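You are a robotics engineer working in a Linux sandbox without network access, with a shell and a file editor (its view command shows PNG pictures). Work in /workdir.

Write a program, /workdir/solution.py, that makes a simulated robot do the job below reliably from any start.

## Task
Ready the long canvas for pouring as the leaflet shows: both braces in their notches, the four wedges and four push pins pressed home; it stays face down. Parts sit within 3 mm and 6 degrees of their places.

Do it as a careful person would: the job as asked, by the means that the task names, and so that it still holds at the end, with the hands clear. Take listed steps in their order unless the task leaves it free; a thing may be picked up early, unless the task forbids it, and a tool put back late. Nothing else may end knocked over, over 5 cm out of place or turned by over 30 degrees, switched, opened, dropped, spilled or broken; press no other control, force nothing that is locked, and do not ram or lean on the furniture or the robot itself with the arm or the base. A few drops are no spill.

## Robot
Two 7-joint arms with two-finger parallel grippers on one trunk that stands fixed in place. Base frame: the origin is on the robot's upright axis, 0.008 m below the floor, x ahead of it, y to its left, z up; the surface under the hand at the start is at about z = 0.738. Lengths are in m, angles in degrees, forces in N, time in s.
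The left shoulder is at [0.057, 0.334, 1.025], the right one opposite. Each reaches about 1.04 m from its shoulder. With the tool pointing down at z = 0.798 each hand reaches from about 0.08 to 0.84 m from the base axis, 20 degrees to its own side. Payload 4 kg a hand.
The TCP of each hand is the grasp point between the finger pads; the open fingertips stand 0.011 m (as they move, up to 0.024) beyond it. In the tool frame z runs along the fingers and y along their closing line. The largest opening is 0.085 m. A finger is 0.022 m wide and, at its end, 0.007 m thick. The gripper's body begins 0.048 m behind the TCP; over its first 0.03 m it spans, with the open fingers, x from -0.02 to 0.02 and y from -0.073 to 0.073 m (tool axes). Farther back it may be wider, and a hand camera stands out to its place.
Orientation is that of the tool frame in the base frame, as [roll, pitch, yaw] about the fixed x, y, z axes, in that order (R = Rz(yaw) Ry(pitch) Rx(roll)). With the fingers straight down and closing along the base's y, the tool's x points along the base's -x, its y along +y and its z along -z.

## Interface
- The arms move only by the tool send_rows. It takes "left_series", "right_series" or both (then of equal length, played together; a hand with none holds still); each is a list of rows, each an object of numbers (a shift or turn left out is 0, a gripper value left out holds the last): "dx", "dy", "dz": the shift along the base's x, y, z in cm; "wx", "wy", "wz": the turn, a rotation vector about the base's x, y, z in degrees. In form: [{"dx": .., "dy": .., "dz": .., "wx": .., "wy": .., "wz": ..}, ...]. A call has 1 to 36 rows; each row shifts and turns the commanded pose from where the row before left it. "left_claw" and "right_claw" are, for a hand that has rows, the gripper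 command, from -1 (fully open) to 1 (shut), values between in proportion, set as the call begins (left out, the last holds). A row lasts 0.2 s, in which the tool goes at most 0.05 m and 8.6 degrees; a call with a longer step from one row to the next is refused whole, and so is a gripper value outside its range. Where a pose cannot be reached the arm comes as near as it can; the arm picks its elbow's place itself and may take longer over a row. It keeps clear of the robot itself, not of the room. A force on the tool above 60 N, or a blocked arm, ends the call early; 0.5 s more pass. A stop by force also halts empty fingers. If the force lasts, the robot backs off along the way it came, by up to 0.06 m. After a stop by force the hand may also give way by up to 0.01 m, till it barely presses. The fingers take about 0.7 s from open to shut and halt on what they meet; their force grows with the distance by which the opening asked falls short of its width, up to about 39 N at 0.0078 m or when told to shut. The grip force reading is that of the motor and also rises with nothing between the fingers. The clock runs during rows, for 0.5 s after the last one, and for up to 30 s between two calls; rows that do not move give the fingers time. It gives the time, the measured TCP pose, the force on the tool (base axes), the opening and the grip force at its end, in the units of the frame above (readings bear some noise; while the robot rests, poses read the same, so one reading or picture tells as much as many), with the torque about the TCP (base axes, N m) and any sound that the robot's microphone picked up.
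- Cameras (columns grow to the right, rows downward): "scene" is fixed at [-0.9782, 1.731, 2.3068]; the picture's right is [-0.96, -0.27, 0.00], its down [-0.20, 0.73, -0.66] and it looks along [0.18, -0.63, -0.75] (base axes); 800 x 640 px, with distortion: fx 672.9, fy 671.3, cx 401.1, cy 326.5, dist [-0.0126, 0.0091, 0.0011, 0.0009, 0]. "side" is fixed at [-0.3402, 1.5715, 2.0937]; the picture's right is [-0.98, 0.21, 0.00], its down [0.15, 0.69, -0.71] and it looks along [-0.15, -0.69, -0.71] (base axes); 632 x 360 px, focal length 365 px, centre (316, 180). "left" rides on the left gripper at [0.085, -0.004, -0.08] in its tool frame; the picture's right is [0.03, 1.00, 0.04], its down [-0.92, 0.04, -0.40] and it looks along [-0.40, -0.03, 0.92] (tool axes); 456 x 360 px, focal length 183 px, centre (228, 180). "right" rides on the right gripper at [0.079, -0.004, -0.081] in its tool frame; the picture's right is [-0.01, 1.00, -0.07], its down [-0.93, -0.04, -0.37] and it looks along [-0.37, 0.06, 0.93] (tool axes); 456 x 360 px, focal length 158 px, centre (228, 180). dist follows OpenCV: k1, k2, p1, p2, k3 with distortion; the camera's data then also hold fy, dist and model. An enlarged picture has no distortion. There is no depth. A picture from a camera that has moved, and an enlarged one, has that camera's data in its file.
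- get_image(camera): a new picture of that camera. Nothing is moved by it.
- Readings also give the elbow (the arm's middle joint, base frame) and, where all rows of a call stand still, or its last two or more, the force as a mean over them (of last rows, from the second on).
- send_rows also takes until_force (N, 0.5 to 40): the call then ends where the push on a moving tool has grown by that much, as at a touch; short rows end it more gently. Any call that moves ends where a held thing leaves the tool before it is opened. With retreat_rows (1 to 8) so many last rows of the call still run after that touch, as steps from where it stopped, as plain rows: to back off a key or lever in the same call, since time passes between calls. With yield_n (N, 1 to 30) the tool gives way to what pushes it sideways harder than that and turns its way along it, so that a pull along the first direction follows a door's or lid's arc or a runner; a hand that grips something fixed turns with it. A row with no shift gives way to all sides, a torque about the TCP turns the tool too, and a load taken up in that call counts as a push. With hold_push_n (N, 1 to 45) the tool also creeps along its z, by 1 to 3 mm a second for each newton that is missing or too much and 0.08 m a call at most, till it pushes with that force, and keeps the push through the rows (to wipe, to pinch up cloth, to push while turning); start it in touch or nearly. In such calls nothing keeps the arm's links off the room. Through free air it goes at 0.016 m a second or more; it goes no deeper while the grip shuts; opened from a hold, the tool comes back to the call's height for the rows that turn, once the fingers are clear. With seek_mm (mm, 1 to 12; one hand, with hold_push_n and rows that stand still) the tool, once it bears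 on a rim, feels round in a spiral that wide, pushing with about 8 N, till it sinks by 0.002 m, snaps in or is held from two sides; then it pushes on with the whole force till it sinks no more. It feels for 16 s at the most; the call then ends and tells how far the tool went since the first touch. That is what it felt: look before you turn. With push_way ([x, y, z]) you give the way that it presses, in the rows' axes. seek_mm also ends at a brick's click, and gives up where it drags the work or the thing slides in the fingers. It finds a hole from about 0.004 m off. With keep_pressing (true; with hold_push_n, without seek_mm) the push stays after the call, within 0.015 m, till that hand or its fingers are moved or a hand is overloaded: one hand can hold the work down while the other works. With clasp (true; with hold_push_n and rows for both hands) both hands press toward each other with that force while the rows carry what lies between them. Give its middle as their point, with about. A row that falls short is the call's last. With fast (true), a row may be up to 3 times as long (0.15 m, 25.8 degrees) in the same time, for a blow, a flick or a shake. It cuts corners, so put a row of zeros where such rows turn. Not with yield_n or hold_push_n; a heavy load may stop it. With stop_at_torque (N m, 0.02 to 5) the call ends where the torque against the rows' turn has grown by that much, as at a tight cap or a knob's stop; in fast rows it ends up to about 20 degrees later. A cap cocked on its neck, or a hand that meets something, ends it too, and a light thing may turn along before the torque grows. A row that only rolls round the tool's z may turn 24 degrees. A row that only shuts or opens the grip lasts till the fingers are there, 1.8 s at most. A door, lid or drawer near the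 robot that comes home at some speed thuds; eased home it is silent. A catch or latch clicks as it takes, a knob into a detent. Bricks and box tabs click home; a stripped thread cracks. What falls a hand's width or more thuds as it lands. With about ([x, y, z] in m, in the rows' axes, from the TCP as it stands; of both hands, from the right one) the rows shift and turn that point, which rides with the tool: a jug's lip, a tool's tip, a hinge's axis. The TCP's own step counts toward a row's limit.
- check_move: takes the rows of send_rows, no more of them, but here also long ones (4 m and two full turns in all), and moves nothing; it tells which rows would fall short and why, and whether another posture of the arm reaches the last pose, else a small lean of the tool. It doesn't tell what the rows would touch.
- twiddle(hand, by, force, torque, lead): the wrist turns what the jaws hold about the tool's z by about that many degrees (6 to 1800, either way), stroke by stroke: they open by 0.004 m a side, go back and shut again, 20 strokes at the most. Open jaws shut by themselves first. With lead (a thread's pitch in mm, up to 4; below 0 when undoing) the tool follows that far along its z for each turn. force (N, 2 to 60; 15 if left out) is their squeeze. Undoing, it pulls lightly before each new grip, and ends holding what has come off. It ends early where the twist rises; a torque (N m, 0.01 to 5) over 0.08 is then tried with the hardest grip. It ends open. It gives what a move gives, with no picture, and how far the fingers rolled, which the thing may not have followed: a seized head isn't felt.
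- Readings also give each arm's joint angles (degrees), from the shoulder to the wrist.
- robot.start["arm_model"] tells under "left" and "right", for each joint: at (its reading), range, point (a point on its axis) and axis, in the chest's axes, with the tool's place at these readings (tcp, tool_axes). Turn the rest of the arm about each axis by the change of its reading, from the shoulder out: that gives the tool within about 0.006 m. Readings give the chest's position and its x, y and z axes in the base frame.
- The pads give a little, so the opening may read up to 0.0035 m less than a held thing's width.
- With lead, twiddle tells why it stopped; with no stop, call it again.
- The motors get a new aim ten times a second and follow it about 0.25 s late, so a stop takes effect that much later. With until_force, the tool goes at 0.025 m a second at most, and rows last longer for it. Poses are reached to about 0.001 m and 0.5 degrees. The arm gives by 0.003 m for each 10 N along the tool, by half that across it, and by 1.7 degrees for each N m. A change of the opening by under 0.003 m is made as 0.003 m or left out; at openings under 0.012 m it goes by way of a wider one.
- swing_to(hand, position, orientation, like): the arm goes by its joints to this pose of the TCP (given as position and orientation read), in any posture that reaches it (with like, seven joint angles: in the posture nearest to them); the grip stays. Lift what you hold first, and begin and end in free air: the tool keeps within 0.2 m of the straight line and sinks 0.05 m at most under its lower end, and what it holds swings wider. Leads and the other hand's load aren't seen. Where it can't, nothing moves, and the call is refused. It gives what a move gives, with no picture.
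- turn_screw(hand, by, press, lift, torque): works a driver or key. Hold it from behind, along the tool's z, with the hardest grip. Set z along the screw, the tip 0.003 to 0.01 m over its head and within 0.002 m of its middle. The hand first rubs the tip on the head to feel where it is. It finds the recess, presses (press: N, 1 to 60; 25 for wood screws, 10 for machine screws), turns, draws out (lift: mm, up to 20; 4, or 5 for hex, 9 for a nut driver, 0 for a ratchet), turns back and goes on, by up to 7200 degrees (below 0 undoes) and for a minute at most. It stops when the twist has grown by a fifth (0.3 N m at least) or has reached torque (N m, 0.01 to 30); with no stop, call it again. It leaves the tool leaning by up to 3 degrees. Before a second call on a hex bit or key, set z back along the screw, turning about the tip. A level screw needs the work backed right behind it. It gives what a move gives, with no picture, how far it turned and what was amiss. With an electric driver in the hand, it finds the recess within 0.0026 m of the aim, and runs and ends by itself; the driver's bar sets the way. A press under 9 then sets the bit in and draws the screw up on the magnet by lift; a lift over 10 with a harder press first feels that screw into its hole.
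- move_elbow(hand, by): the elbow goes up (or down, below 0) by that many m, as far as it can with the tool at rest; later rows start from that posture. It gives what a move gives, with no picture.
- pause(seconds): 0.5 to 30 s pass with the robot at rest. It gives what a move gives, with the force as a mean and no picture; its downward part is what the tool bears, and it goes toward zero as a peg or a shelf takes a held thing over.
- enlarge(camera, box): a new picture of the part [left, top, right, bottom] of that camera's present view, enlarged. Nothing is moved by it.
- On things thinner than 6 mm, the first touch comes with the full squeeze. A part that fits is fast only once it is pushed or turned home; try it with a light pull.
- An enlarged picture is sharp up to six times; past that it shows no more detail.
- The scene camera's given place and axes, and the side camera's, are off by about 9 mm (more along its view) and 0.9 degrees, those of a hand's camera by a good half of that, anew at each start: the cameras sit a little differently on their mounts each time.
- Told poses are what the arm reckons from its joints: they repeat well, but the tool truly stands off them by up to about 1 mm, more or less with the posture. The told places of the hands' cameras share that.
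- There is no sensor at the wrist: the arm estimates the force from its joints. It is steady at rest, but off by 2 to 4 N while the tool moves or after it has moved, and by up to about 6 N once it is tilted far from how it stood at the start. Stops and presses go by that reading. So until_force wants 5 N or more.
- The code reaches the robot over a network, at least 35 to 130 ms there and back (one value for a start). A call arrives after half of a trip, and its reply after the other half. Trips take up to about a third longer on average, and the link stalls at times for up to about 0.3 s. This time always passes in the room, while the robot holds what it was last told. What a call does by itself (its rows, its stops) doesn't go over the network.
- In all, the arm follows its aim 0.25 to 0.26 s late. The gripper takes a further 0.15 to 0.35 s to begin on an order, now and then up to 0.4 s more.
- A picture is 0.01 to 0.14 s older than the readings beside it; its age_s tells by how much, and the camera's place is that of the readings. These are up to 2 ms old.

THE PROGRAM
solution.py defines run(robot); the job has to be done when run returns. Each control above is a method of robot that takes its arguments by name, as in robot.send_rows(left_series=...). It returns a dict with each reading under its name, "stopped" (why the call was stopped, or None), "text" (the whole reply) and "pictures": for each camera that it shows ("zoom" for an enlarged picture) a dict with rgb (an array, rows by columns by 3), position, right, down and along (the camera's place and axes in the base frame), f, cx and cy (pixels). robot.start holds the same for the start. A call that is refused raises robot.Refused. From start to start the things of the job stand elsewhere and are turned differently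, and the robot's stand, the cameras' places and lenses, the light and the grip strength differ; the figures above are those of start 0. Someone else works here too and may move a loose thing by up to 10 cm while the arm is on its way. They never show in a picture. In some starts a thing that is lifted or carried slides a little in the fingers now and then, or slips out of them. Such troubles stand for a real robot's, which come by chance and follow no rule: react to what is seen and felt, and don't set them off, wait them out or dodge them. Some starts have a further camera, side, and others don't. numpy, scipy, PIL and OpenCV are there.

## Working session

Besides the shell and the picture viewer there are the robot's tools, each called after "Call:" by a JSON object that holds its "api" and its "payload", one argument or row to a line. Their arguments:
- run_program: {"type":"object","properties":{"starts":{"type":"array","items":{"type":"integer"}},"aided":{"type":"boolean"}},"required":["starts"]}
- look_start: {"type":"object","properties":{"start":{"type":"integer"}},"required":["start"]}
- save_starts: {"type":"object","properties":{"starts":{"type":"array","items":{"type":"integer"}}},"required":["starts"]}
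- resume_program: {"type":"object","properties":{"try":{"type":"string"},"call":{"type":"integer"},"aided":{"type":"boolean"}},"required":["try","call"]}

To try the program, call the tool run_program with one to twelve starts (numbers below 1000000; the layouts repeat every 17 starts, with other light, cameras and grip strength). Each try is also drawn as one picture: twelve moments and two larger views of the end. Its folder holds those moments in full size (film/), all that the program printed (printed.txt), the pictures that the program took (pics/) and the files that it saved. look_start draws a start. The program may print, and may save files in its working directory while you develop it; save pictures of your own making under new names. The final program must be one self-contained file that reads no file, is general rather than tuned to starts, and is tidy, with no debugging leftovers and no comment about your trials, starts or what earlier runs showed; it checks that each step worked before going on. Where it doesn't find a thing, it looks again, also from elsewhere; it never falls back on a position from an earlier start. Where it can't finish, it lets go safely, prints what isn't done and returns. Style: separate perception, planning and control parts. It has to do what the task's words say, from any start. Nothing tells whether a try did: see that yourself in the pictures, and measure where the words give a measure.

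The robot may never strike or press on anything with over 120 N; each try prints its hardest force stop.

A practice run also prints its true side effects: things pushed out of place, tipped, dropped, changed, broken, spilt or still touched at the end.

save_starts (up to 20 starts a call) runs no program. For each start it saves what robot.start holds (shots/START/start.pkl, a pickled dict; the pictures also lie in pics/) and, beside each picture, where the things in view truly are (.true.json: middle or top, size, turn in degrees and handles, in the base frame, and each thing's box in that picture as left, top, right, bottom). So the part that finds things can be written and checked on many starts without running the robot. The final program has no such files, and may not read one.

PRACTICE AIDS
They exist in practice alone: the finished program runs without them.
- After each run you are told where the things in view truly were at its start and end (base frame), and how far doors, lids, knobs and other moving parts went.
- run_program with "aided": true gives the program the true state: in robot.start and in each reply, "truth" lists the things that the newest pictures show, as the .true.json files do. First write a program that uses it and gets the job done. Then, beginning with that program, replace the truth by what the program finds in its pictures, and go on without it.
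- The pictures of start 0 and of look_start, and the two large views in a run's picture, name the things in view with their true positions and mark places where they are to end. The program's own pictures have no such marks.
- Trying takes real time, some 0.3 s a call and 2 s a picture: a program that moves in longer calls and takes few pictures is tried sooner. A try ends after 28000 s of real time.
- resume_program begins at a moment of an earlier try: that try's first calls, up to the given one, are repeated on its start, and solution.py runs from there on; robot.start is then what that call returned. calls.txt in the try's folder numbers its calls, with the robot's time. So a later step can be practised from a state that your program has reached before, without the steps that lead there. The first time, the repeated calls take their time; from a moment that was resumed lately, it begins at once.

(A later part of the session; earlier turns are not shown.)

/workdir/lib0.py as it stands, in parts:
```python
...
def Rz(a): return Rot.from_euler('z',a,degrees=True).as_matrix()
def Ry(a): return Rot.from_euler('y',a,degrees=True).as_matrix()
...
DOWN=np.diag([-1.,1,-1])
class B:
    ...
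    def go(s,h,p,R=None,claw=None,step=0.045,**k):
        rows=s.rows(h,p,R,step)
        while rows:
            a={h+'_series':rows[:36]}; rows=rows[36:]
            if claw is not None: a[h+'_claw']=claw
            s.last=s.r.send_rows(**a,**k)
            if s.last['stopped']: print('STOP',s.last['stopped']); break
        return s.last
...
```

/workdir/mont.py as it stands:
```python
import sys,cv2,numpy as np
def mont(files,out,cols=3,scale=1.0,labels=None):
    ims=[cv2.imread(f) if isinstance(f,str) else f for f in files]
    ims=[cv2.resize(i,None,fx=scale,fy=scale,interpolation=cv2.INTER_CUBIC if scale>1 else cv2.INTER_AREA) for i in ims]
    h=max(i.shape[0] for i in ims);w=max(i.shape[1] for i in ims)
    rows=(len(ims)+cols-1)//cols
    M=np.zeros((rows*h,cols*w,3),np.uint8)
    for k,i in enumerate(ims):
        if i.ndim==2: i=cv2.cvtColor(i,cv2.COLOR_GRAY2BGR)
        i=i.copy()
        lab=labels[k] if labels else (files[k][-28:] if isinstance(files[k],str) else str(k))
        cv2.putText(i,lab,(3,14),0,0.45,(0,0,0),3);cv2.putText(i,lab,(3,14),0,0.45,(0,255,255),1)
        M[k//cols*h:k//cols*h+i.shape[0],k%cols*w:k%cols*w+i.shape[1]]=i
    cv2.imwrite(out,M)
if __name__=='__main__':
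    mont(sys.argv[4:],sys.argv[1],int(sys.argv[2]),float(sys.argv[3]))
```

View /workdir/v/a.png

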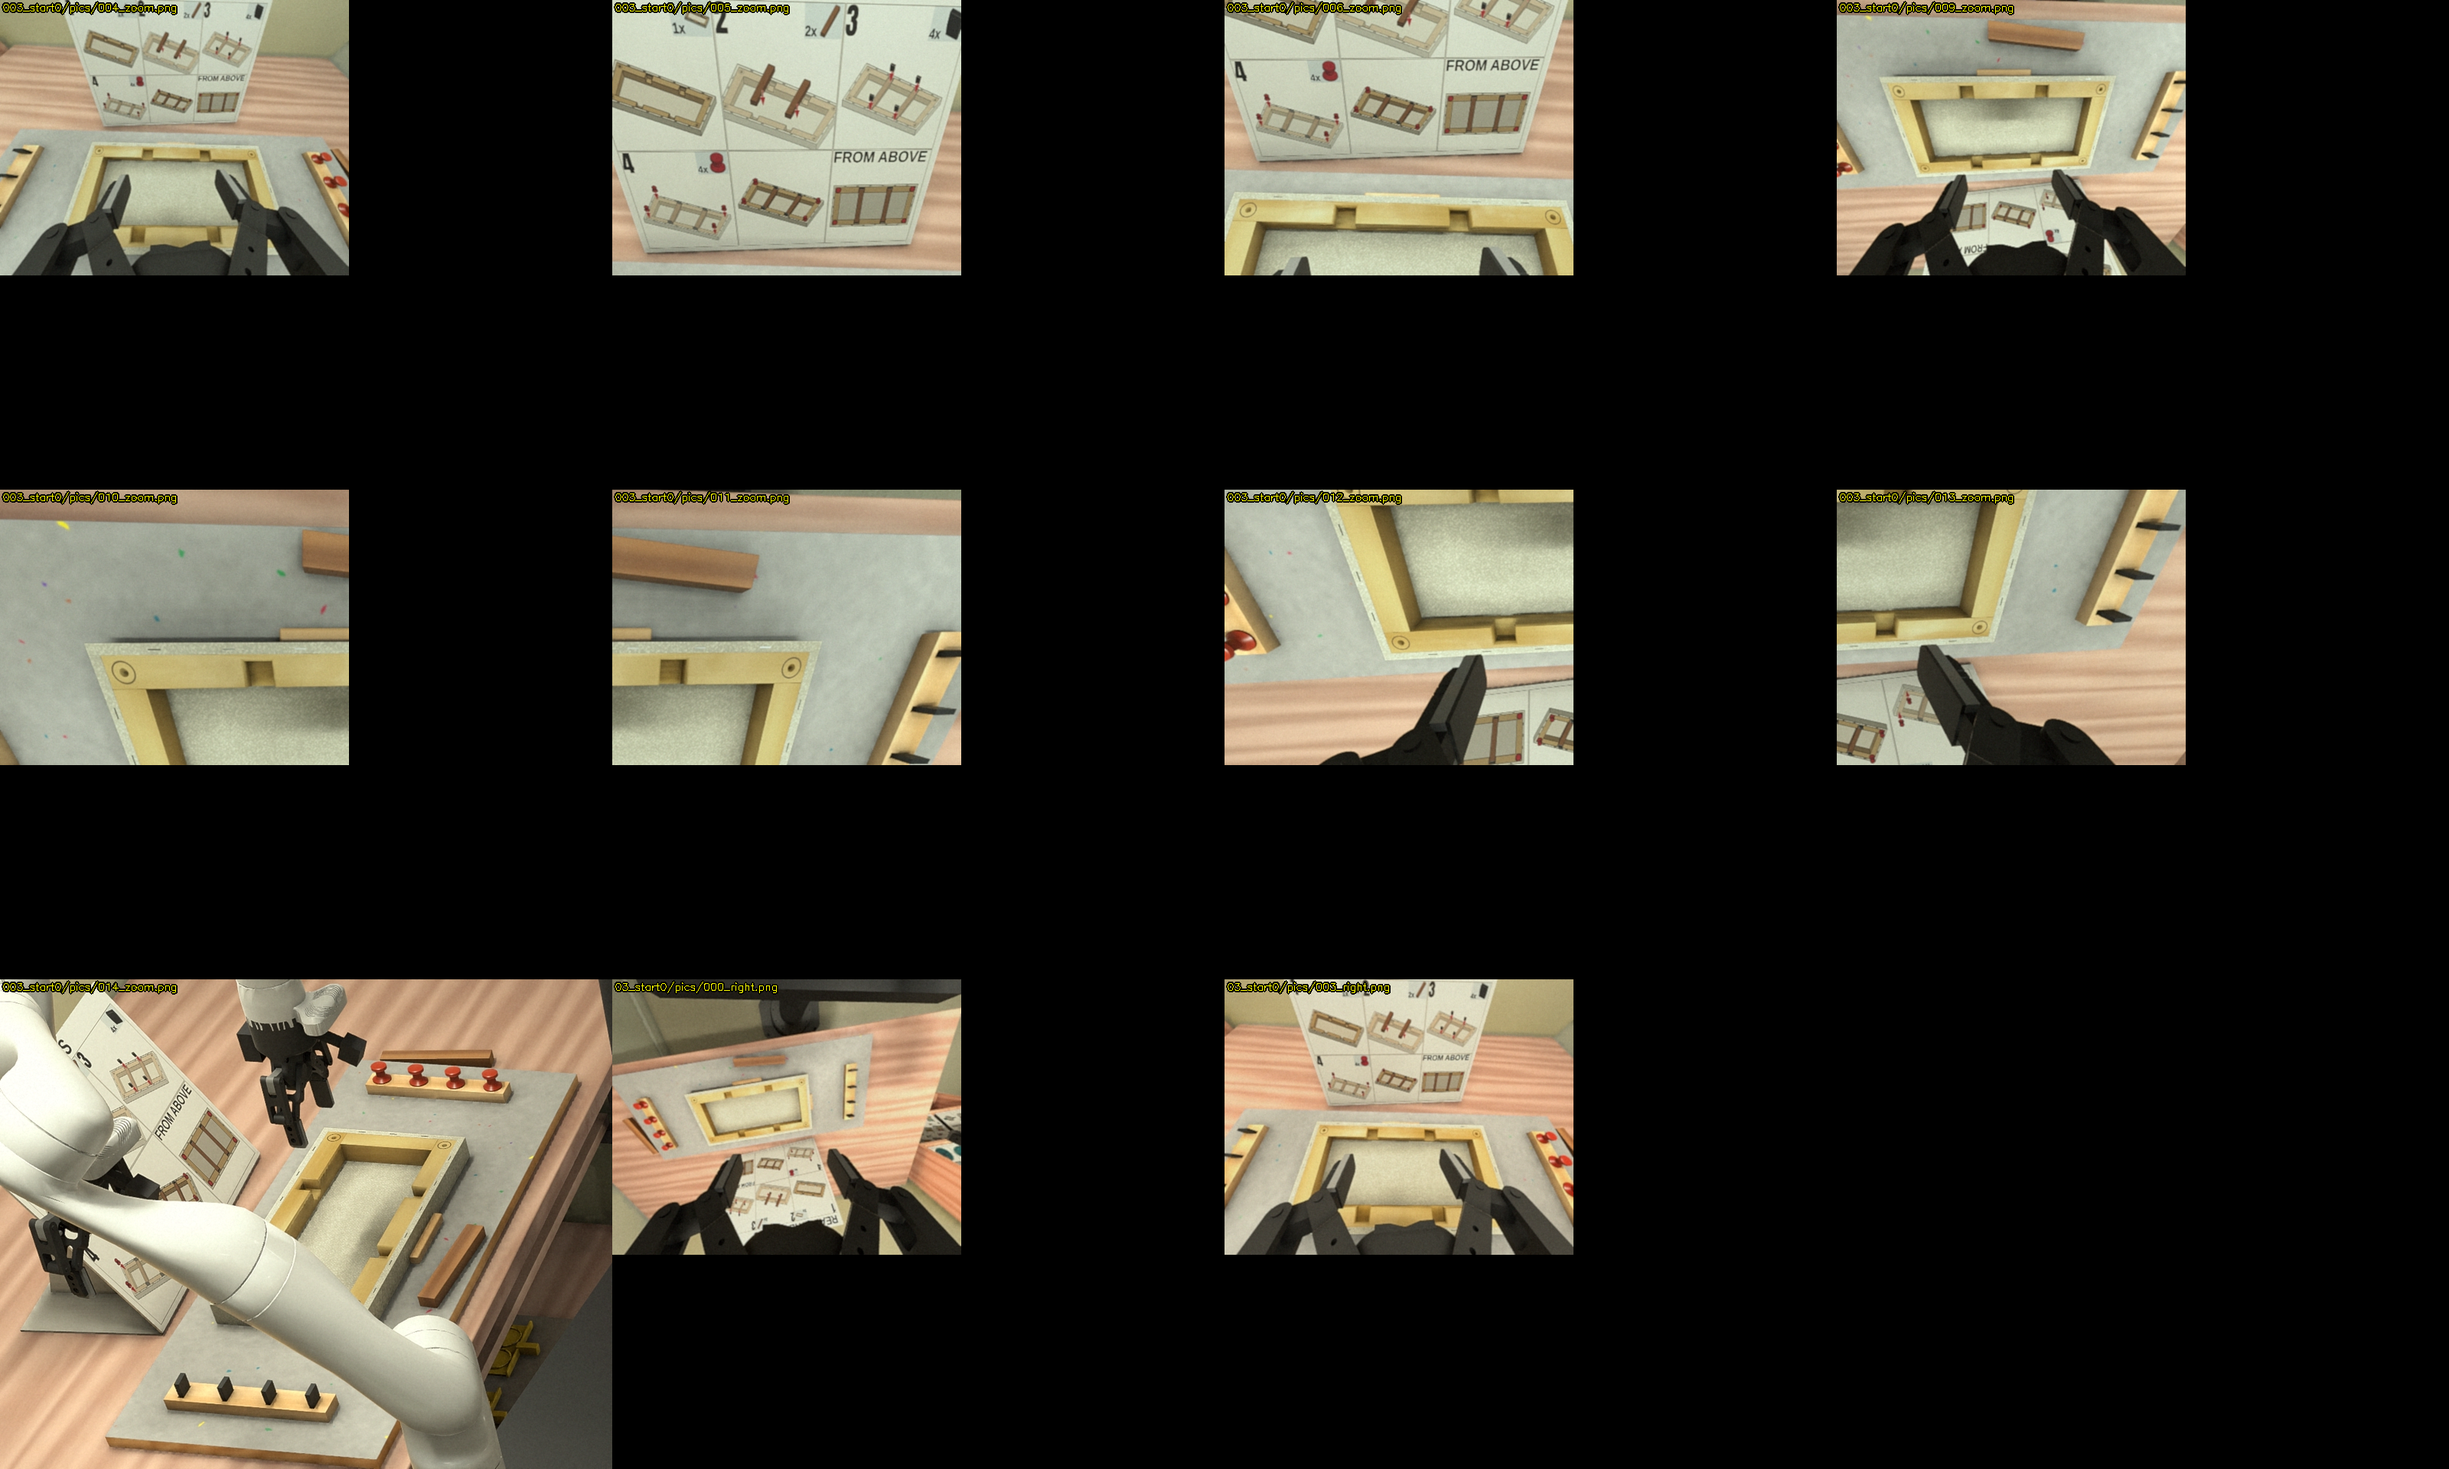

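View /workdir/runs/003_start0/film.png

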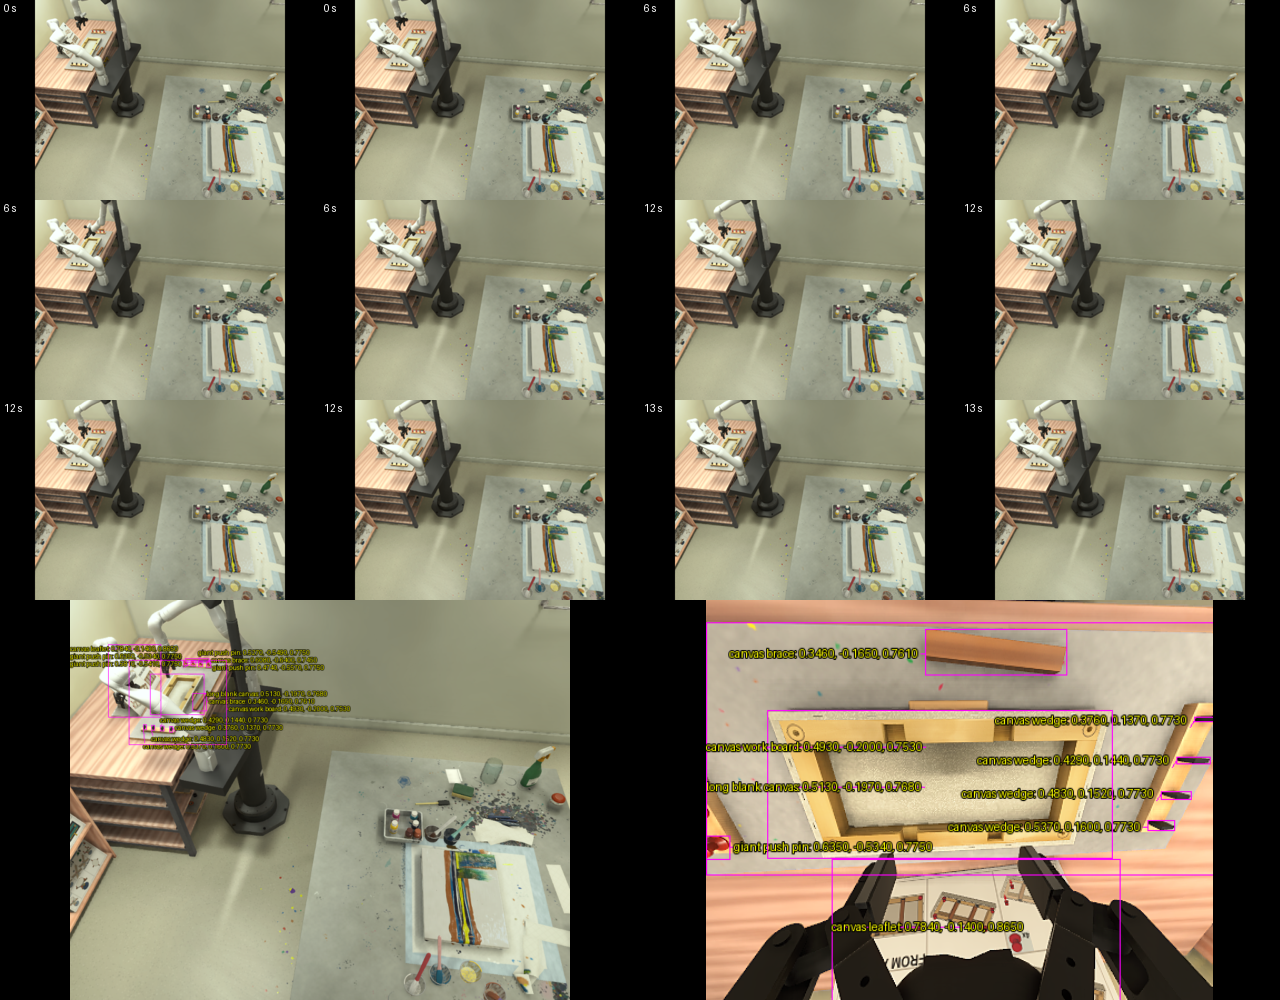

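```bash
cd /workdir; cat >> lib0.py <<'E'
def proj(pic,P):
    d=np.atleast_2d(P)-pic['position']
    z=d@pic['along']
    return np.c_[pic['cx']+pic['f']*(d@pic['right'])/z,pic['cy']+pic.get('fy',pic['f'])*(d@pic['down'])/z]
def zoomat(robot,cam,pic,P,k):
    u,v=proj(pic,P)[0]; H,W=pic['rgb'].shape[:2]
    w,h=W/k,H/k
    l=int(np.clip(u-w/2,0,W-w));t=int(np.clip(v-h/2,0,H-h))
    return robot.enlarge(camera=cam,box=[l,t,int(l+w),int(t+h)])['pictures']['zoom']
E
cat lib0.py > solution.py; cat >> solution.py <<'E'
def run(robot):
    b=B(robot)
    th=robot.start['truth']
    c=[t for t in th if 'blank' in t['name']][0]
    C=np.array(c['centre']); yaw=c['yaw']+90
    r=b.go('right',[0.6,-0.18,0.93],Rz(12+180)@Ry(65)@DOWN)
    pic=robot.get_image(camera='right')['pictures']['right']
    for y in (0,80,160):
        for x in (70,175,280):
            robot.enlarge(camera='right',box=[x,y,x+114,y+90])
    R=Rz(yaw)
    # notch close-up
    N=C+R@[-0.08,0.06,0.015]
    b.go('right',N+R@[0.07,0,0.05],R@DOWN)
    pic=robot.get_image(camera='right')['pictures']['right']
    zoomat(robot,'right',pic,N,5)
    b.go('right',N+R@[0.13,0,0.05],R@DOWN)
    pic=robot.get_image(camera='right')['pictures']['right']
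    zoomat(robot,'right',pic,N,5)
    N=C+R@[-0.075,-0.175,0.015]
    b.go('right',N+R@[0.07,0,0.05],R@DOWN)
    pic=robot.get_image(camera='right')['pictures']['right']
    zoomat(robot,'right',pic,N,5)
    P=np.array([0.527,-0.549,0.775])
    b.go('right',P+R@[0,0.06,0.06],Rz(yaw-90)@DOWN)
    pic=robot.get_image(camera='right')['pictures']['right']
    zoomat(robot,'right',pic,P,5)
    P=np.array([0.376,0.137,0.773])
    b.go('left',P+R@[-0.04,0.03,0.05],R@DOWN)
    pic=robot.get_image(camera='left')['pictures']['left']
    zoomat(robot,'left',pic,P,6)
E
```

```text
(no output)
```

Call:
{"api": "run_program", "payload": {
  "starts": [0],
  "aided": true
}}

```text
start 0: the program ran to its end; ended at 16 s after 26 calls; force stops 0; side effects: none; picture: runs/004_start0/film.png
truly, at the start (base frame, m): canvas brace middle [0.346, -0.165, 0.761], turned -177.0 degrees; canvas brace middle [0.608, -0.64, 0.745], turned -74.0 degrees; canvas wedge middle [0.376, 0.137, 0.773], turned 98.0 degrees; giant push pin middle [0.474, -0.557, 0.775], turned -82.0 degrees; canvas wedge middle [0.429, 0.144, 0.773], turned 98.0 degrees; giant push pin middle [0.527, -0.549, 0.775], turned -82.0 degrees; canvas wedge middle [0.483, 0.152, 0.773], turned -84.0 degrees; giant push pin middle [0.581, -0.541, 0.775], turned -82.0 degrees; canvas wedge middle [0.537, 0.16, 0.773], turned 100.0 degrees; giant push pin middle [0.635, -0.534, 0.775], turned 151.0 degrees; long blank canvas middle [0.513, -0.197, 0.768], turned -82.0 degrees; canvas work board middle [0.493, -0.2, 0.753], turned -82.0 degrees; canvas leaflet middle [0.784, -0.14, 0.865], turned -78.0 degrees
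truly, at the end (base frame, m): canvas brace middle [0.346, -0.165, 0.761], turned -177.0 degrees; canvas brace middle [0.608, -0.64, 0.745], turned -74.0 degrees; canvas wedge middle [0.376, 0.137, 0.773], turned 98.0 degrees; canvas wedge middle [0.429, 0.144, 0.773], turned 98.0 degrees; giant push pin middle [0.527, -0.549, 0.775], turned -82.0 degrees; canvas wedge middle [0.483, 0.152, 0.773], turned -84.0 degrees; giant push pin middle [0.581, -0.541, 0.775], turned -82.0 degrees; canvas wedge middle [0.537, 0.16, 0.773], turned 100.0 degrees; giant push pin middle [0.635, -0.534, 0.775], turned 151.0 degrees; long blank canvas middle [0.513, -0.197, 0.768], turned -82.0 degrees; canvas work board middle [0.493, -0.2, 0.753], turned -82.0 degrees; canvas leaflet middle [0.784, -0.14, 0.865], turned -78.0 degrees
```

```bash
cd /workdir; F=(runs/004_start0/pics/*zoom.png); python3 mont.py v/a.png 3 1 ${F[@]:0:9}; python3 mont.py v/b.png 3 1 ${F[@]:9} runs/004_start0/pics/003_right.png
```

```text
(no output)
```

View /workdir/v/a.png

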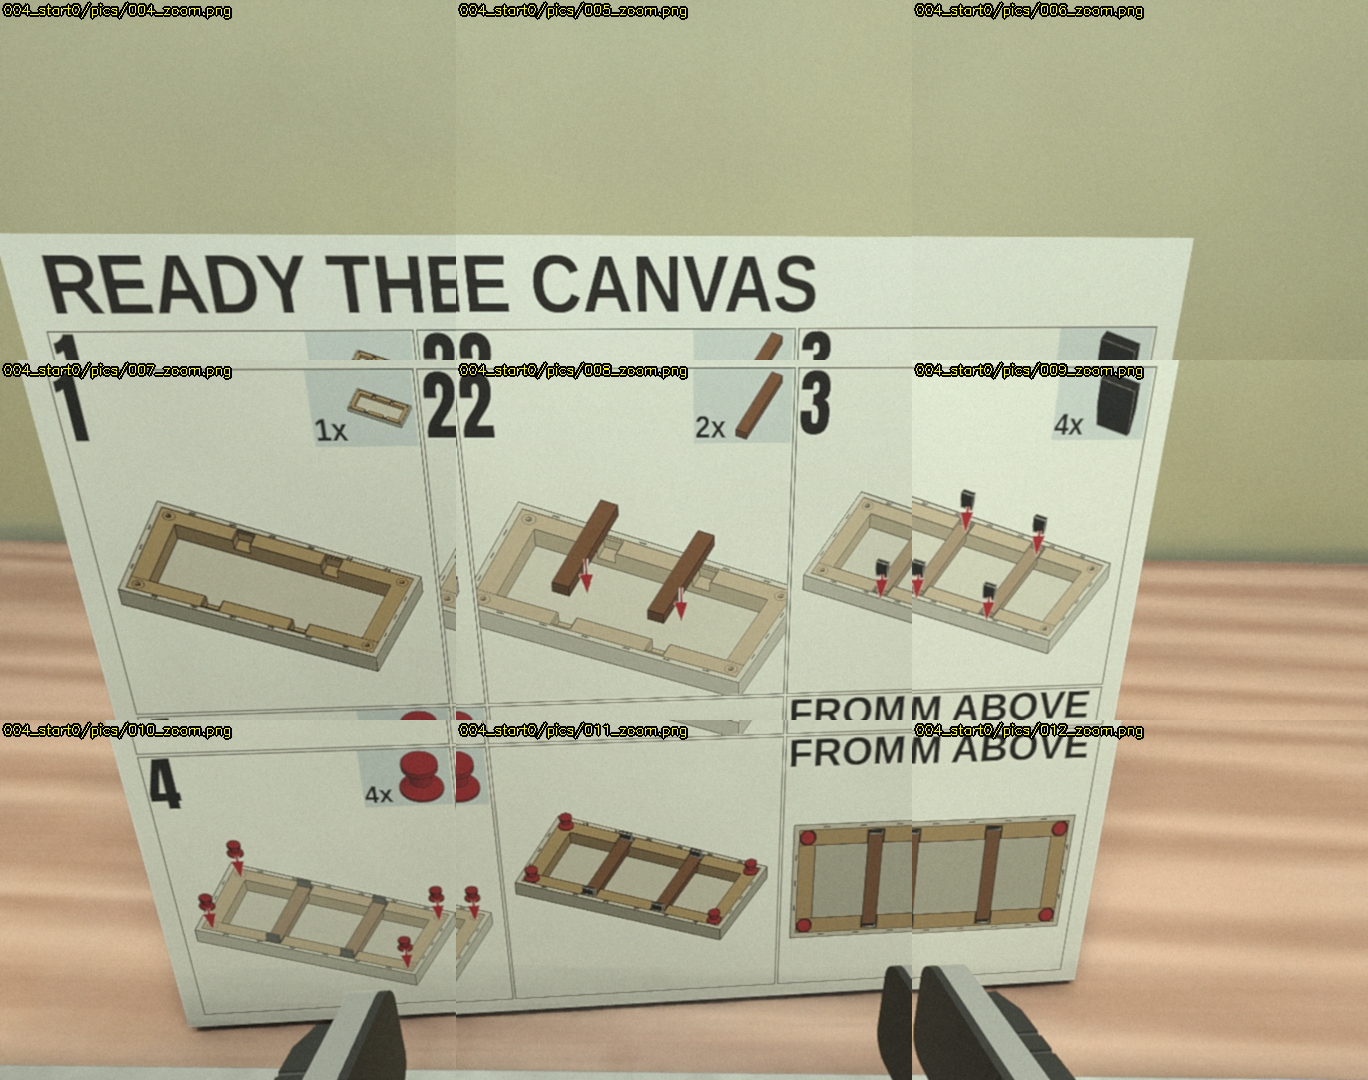

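View /workdir/v/b.png

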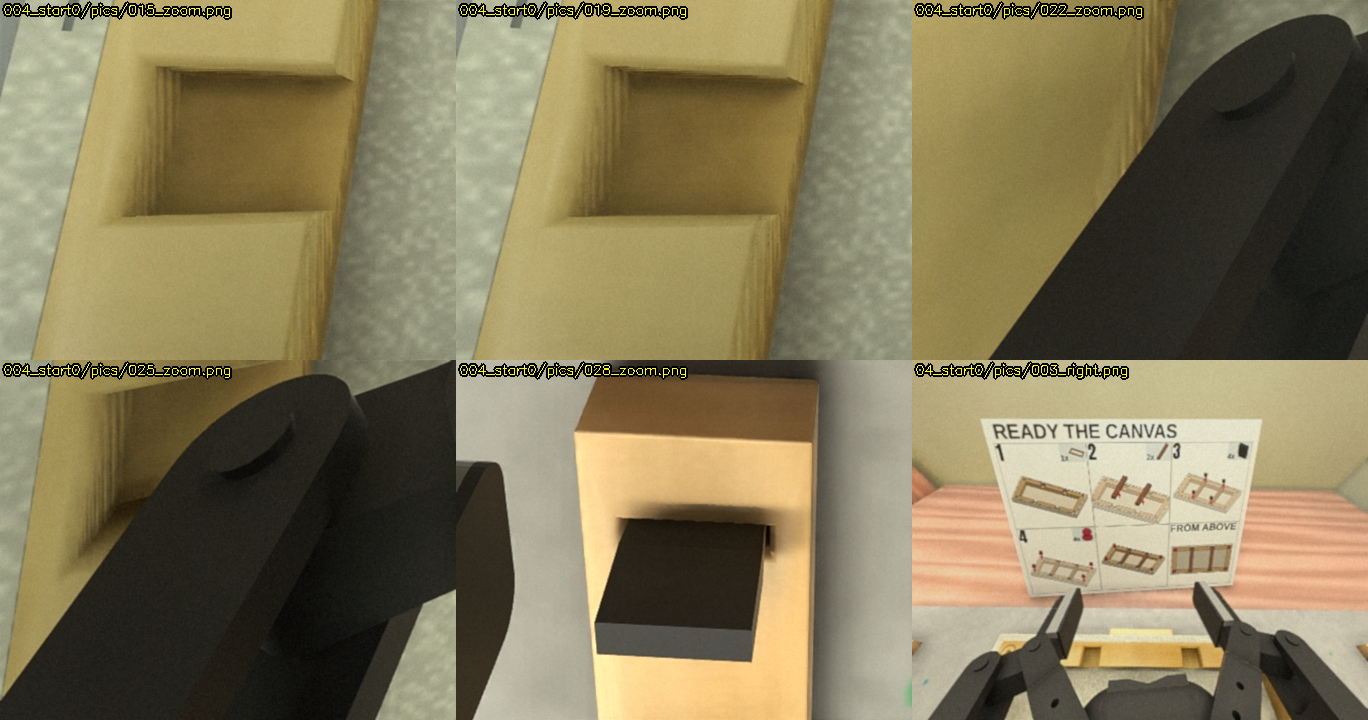

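```bash
cd /workdir; cat runs/004_start0/printed.txt; cat runs/004_start0/calls.txt | grep send; for f in runs/004_start0/pics/*right.json; do cat $f; echo; done
```

```text
1 5.7 s send_rows
12 10.3 s send_rows
15 11.4 s send_rows
18 12.5 s send_rows
21 13.8 s send_rows
24 15.9 s send_rows
{"position": [0.369, -0.1075, 1.1832], "right": [0.015, 0.9976, 0.0673], "down": [0.9296, -0.0387, 0.3664], "along": [0.3681, 0.057, -0.9281], "f": 158.5, "cx": 228.0, "cy": 180.0, "age_s": 0.079}
{"position": [0.5606, -0.1862, 1.0349], "right": [0.1449, -0.9894, 0.0099], "down": [-0.7216, -0.1126, -0.6831], "along": [0.677, 0.0919, -0.7302], "f": 158.5, "cx": 228.0, "cy": 180.0, "age_s": 0.082}
{"position": [0.4854, -0.146, 0.9736], "right": [0.8259, 0.09, 0.5566], "down": [0.228, -0.9562, -0.1836], "along": [0.5157, 0.2785, -0.8103], "f": 158.5, "cx": 228.0, "cy": 180.0, "age_s": 0.084}
{"position": [0.4859, -0.145, 0.9721], "right": [0.8213, 0.112, 0.5594], "down": [0.2447, -0.9549, -0.1681], "along": [0.5154, 0.275, -0.8116], "f": 158.5, "cx": 228.0, "cy": 180.0, "age_s": 0.1}
{"position": [0.4859, -0.1456, 0.9723], "right": [0.8203, 0.1192, 0.5595], "down": [0.2533, -0.9527, -0.1683], "along": [0.513, 0.2797, -0.8115], "f": 158.5, "cx": 228.0, "cy": 180.0, "age_s": 0.105}
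{"position": [0.49, -0.1761, 0.9693], "right": [0.8572, 0.1417, 0.4951], "down": [0.2171, -0.9712, -0.098], "along": [0.4669, 0.1915, -0.8633], "f": 158.5, "cx": 228.0, "cy": 180.0, "age_s": 0.1}
```

Call:
{"api": "save_starts", "payload": {
  "starts": [17,18,21,27,30,34,35,38,44,47,1000,1001,50001,50002]
}}

```text
shots/17: start.pkl, pics/000_scene.true.json, pics/000_right.true.json, pics/000_left.true.json, pics/000_side.true.json
shots/18: start.pkl, pics/000_scene.true.json, pics/000_right.true.json, pics/000_left.true.json, pics/000_side.true.json
shots/21: start.pkl, pics/000_scene.true.json, pics/000_right.true.json, pics/000_left.true.json, pics/000_side.true.json
shots/27: start.pkl, pics/000_scene.true.json, pics/000_right.true.json, pics/000_left.true.json, pics/000_side.true.json
shots/30: start.pkl, pics/000_scene.true.json, pics/000_right.true.json, pics/000_left.true.json, pics/000_side.true.json
shots/34: start.pkl, pics/000_scene.true.json, pics/000_right.true.json, pics/000_left.true.json, pics/000_side.true.json
shots/35: start.pkl, pics/000_scene.true.json, pics/000_right.true.json, pics/000_left.true.json, pics/000_side.true.json
shots/38: start.pkl, pics/000_scene.true.json, pics/000_right.true.json, pics/000_left.true.json, pics/000_side.true.json
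shots/44: start.pkl, pics/000_scene.true.json, pics/000_right.true.json, pics/000_left.true.json, pics/000_side.true.json
shots/47: start.pkl, pics/000_scene.true.json, pics/000_right.true.json, pics/000_left.true.json, pics/000_side.true.json
shots/1000: start.pkl, pics/000_scene.true.json, pics/000_right.true.json, pics/000_left.true.json, pics/000_side.true.json
shots/1001: start.pkl, pics/000_scene.true.json, pics/000_right.true.json, pics/000_left.true.json, pics/000_side.true.json
shots/50001: start.pkl, pics/000_scene.true.json, pics/000_right.true.json, pics/000_left.true.json, pics/000_side.true.json
shots/50002: start.pkl, pics/000_scene.true.json, pics/000_right.true.json, pics/000_left.true.json, pics/000_side.true.json
```

```bash
cd /workdir; cat > summ.py <<'E'
import json,pickle,glob,sys,os,numpy as np
def truth(i):
    th={}
    for f in glob.glob(f'shots/{i}/pics/*.true.json'):
        for t in json.load(open(f))['things']:
            th[(t['name'],tuple(t['centre']))]=t
    return [th[k] for k in sorted(th)]
if __name__=='__main__':
  for i in sorted(map(int,os.listdir('shots')),key=lambda i:(i%17,i)):
    if i%17 not in (0,1,4,10,13,14,15,5): continue
    s=pickle.load(open(f'shots/{i}/start.pkl','rb'))
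    print(i,i%17,s['right_position'],'side' in s['pictures'],s['pictures']['scene']['position'].round(1),*[(t['name'][-6:],t['centre'],t['yaw'],t['tilt'],max(t['size'])) for t in truth(i) if t['name'] in('canvas brace','long blank canvas','canvas leaflet')])
E
python3 summ.py | tr -d "',"
```

```text
0 0 [0.4474 -0.104 1.1033] True [-1.   1.7  2.3] ( brace [0.346 -0.165 0.761] -177.0 0 0.16) ( brace [0.608 -0.64 0.745] -74.0 0 0.16) (eaflet [0.784 -0.14 0.865] -78.0 0 0.403) (canvas [0.513 -0.197 0.768] -82.0 0 0.4)
17 0 [0.4261 -0.1731 1.0915] True [-0.8  1.5  2.1] ( brace [0.346 -0.165 0.761] -177.0 0 0.16) ( brace [0.608 -0.64 0.745] -74.0 0 0.16) (eaflet [0.784 -0.14 0.865] -78.0 0 0.403) (canvas [0.513 -0.197 0.768] -82.0 0 0.4)
34 0 [0.4401 -0.1332 1.0833] True [ 0.9 -0.7  1.9] ( brace [0.346 -0.165 0.761] -177.0 0 0.16) ( brace [0.608 -0.64 0.745] -74.0 0 0.16) (eaflet [0.784 -0.14 0.865] -78.0 0 0.403) (canvas [0.513 -0.197 0.768] -82.0 0 0.4)
1 1 [0.5353 -0.0932 0.9917] True [-0.4  2.   1.9] ( brace [0.43 -0.604 0.742] 110.0 14 0.161) ( brace [0.517 0.109 0.745] 53.0 0 0.161) (eaflet [0.765 -0.212 0.859] -101.0 0 0.435) (canvas [0.502 -0.165 0.752] -102.0 0 0.404)
18 1 [0.5214 -0.1518 1.0189] True [-0.1  2.3  2.2] ( brace [0.43 -0.604 0.742] 110.0 14 0.161) ( brace [0.517 0.109 0.745] 53.0 0 0.161) (eaflet [0.765 -0.212 0.859] -101.0 0 0.435) (canvas [0.502 -0.165 0.752] -102.0 0 0.404)
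35 1 [0.4551 -0.0633 1.0087] True [-1.   1.5  2.2] ( brace [0.43 -0.604 0.742] 110.0 14 0.161) ( brace [0.517 0.109 0.745] 53.0 0 0.161) (eaflet [0.765 -0.212 0.859] -101.0 0 0.435) (canvas [0.502 -0.165 0.752] -102.0 0 0.404)
4 4 [0.4733 -0.2675 1.0016] True [0.9 1.3 1.9] ( brace [0.607 -0.727 0.744] -179.0 0 0.151) ( brace [0.736 0.019 0.744] -27.0 0 0.151) (eaflet [0.828 -0.341 0.851] -102.0 0 0.411) (canvas [0.546 -0.328 0.75] -98.0 0 0.379)
21 4 [0.4666 -0.2807 1.0354] True [-1.2 -0.5  2.2] ( brace [0.607 -0.727 0.744] -179.0 0 0.151) ( brace [0.736 0.019 0.744] -27.0 0 0.151) (eaflet [0.828 -0.341 0.851] -102.0 0 0.411) (canvas [0.546 -0.328 0.75] -98.0 0 0.379)
38 4 [0.545 -0.3099 0.9921] True [-1.1 -0.7  2.2] ( brace [0.607 -0.727 0.744] -179.0 0 0.151) ( brace [0.736 0.019 0.744] -27.0 0 0.151) (eaflet [0.828 -0.341 0.851] -102.0 0 0.411) (canvas [0.546 -0.328 0.75] -98.0 0 0.379)
50001 4 [0.4629 -0.2847 1.0766] True [-1.2  1.8  2.1] ( brace [0.607 -0.727 0.744] -179.0 0 0.151) ( brace [0.736 0.019 0.744] -27.0 0 0.151) (canvas [0.546 -0.328 0.75] -98.0 0 0.379)
5 5 [0.4531 -0.077 1.0367] True [1.1 0.8 2.2] ( brace [0.31 -0.529 0.752] -96.0 0 0.154) ( brace [0.712 0.072 0.751] 83.0 11 0.154) (eaflet [0.793 -0.221 0.866] -101.0 0 0.435) (canvas [0.511 -0.162 0.758] -103.0 0 0.386)
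50002 5 [0.4382 -0.1391 1.0577] True [1.2 1.3 1.9] ( brace [0.31 -0.529 0.752] -96.0 0 0.154) ( brace [0.712 0.072 0.751] 83.0 11 0.154) (eaflet [0.793 -0.221 0.866] -101.0 0 0.435) (canvas [0.511 -0.162 0.758] -103.0 0 0.386)
10 10 [0.442 -0.127 1.0954] True [-1.  -1.2  1.9] ( brace [0.446 0.196 0.748] -116.0 11 0.159) ( brace [0.571 -0.644 0.752] -164.0 0 0.159) (canvas [0.635 -0.212 0.759] -76.0 0 0.397)
27 10 [0.4444 -0.1189 1.049] True [0.9 0.5 2.3] ( brace [0.446 0.196 0.748] -116.0 11 0.159) ( brace [0.571 -0.644 0.752] -164.0 0 0.159) (canvas [0.635 -0.213 0.759] -76.0 0 0.397)
44 10 [0.4538 -0.0741 1.0621] True [-0.7  1.4  2. ] ( brace [0.446 0.196 0.748] -116.0 11 0.159) ( brace [0.571 -0.644 0.752] -164.0 0 0.159) (canvas [0.635 -0.213 0.759] -76.0 0 0.397)
13 13 [0.1835 -0.789 1.0367] True [-0.   1.7  2. ] ( brace [0.33 -0.848 0.757] 129.0 9 0.16) ( brace [0.404 -0.105 0.762] -107.0 0 0.16)
30 13 [0.2459 -0.6266 1.0997] True [0.1 2.2 1.8] ( brace [0.33 -0.848 0.757] 129.0 9 0.16) ( brace [0.404 -0.105 0.762] -107.0 0 0.16) (canvas [0.423 -0.404 0.769] -104.0 0 0.402)
47 13 [0.311 -0.7334 1.0092] True [0.8 1.2 2.1] ( brace [0.33 -0.848 0.757] 129.0 9 0.16) ( brace [0.404 -0.105 0.762] -107.0 0 0.16) (canvas [0.423 -0.404 0.769] -104.0 0 0.402)
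14 14 [0.4952 -0.2234 1.0376] True [0.2 1.7 2. ] ( brace [0.341 -0.154 0.754] -170.0 0 0.159) ( brace [0.438 -0.602 0.754] -101.0 0 0.159) (eaflet [0.775 -0.322 0.858] -105.0 0 0.402) (canvas [0.49 -0.299 0.761] -99.0 0 0.397)
1000 14 [0.5208 -0.2671 0.9964] True [-0.1  2.1  2.2] ( brace [0.341 -0.154 0.754] -170.0 0 0.159) ( brace [0.438 -0.602 0.754] -101.0 0 0.159) (eaflet [0.775 -0.322 0.858] -105.0 0 0.402) (canvas [0.49 -0.299 0.761] -99.0 0 0.397)
15 15 [0.3749 0.028 1.0069] True [-1.1 -0.8  2.1] ( brace [0.433 -0.067 0.759] 175.0 0 0.159) ( brace [0.52 0.243 0.759] -69.0 0 0.159) (canvas [0.593 -0.049 0.766] -76.0 0 0.399)
1001 15 [0.3752 -0.0238 1.0468] True [ 1.  -0.4  1.9] ( brace [0.433 -0.067 0.759] 175.0 0 0.159) ( brace [0.52 0.242 0.759] -69.0 0 0.159) (canvas [0.593 -0.049 0.766] -76.0 0 0.399)
```

```bash
cd /workdir; python3 -c "
from mont import *
L=[6,7,8,9,10,11,12,13,14,15,16,17,18,21,30,34]
mont([cv2.imread(f'shots/{i}/pics/000_right.png')[::-1,::-1] for i in L],'v/a.png',4,1,[str(i) for i in L])"
```

```text
(no output)
```

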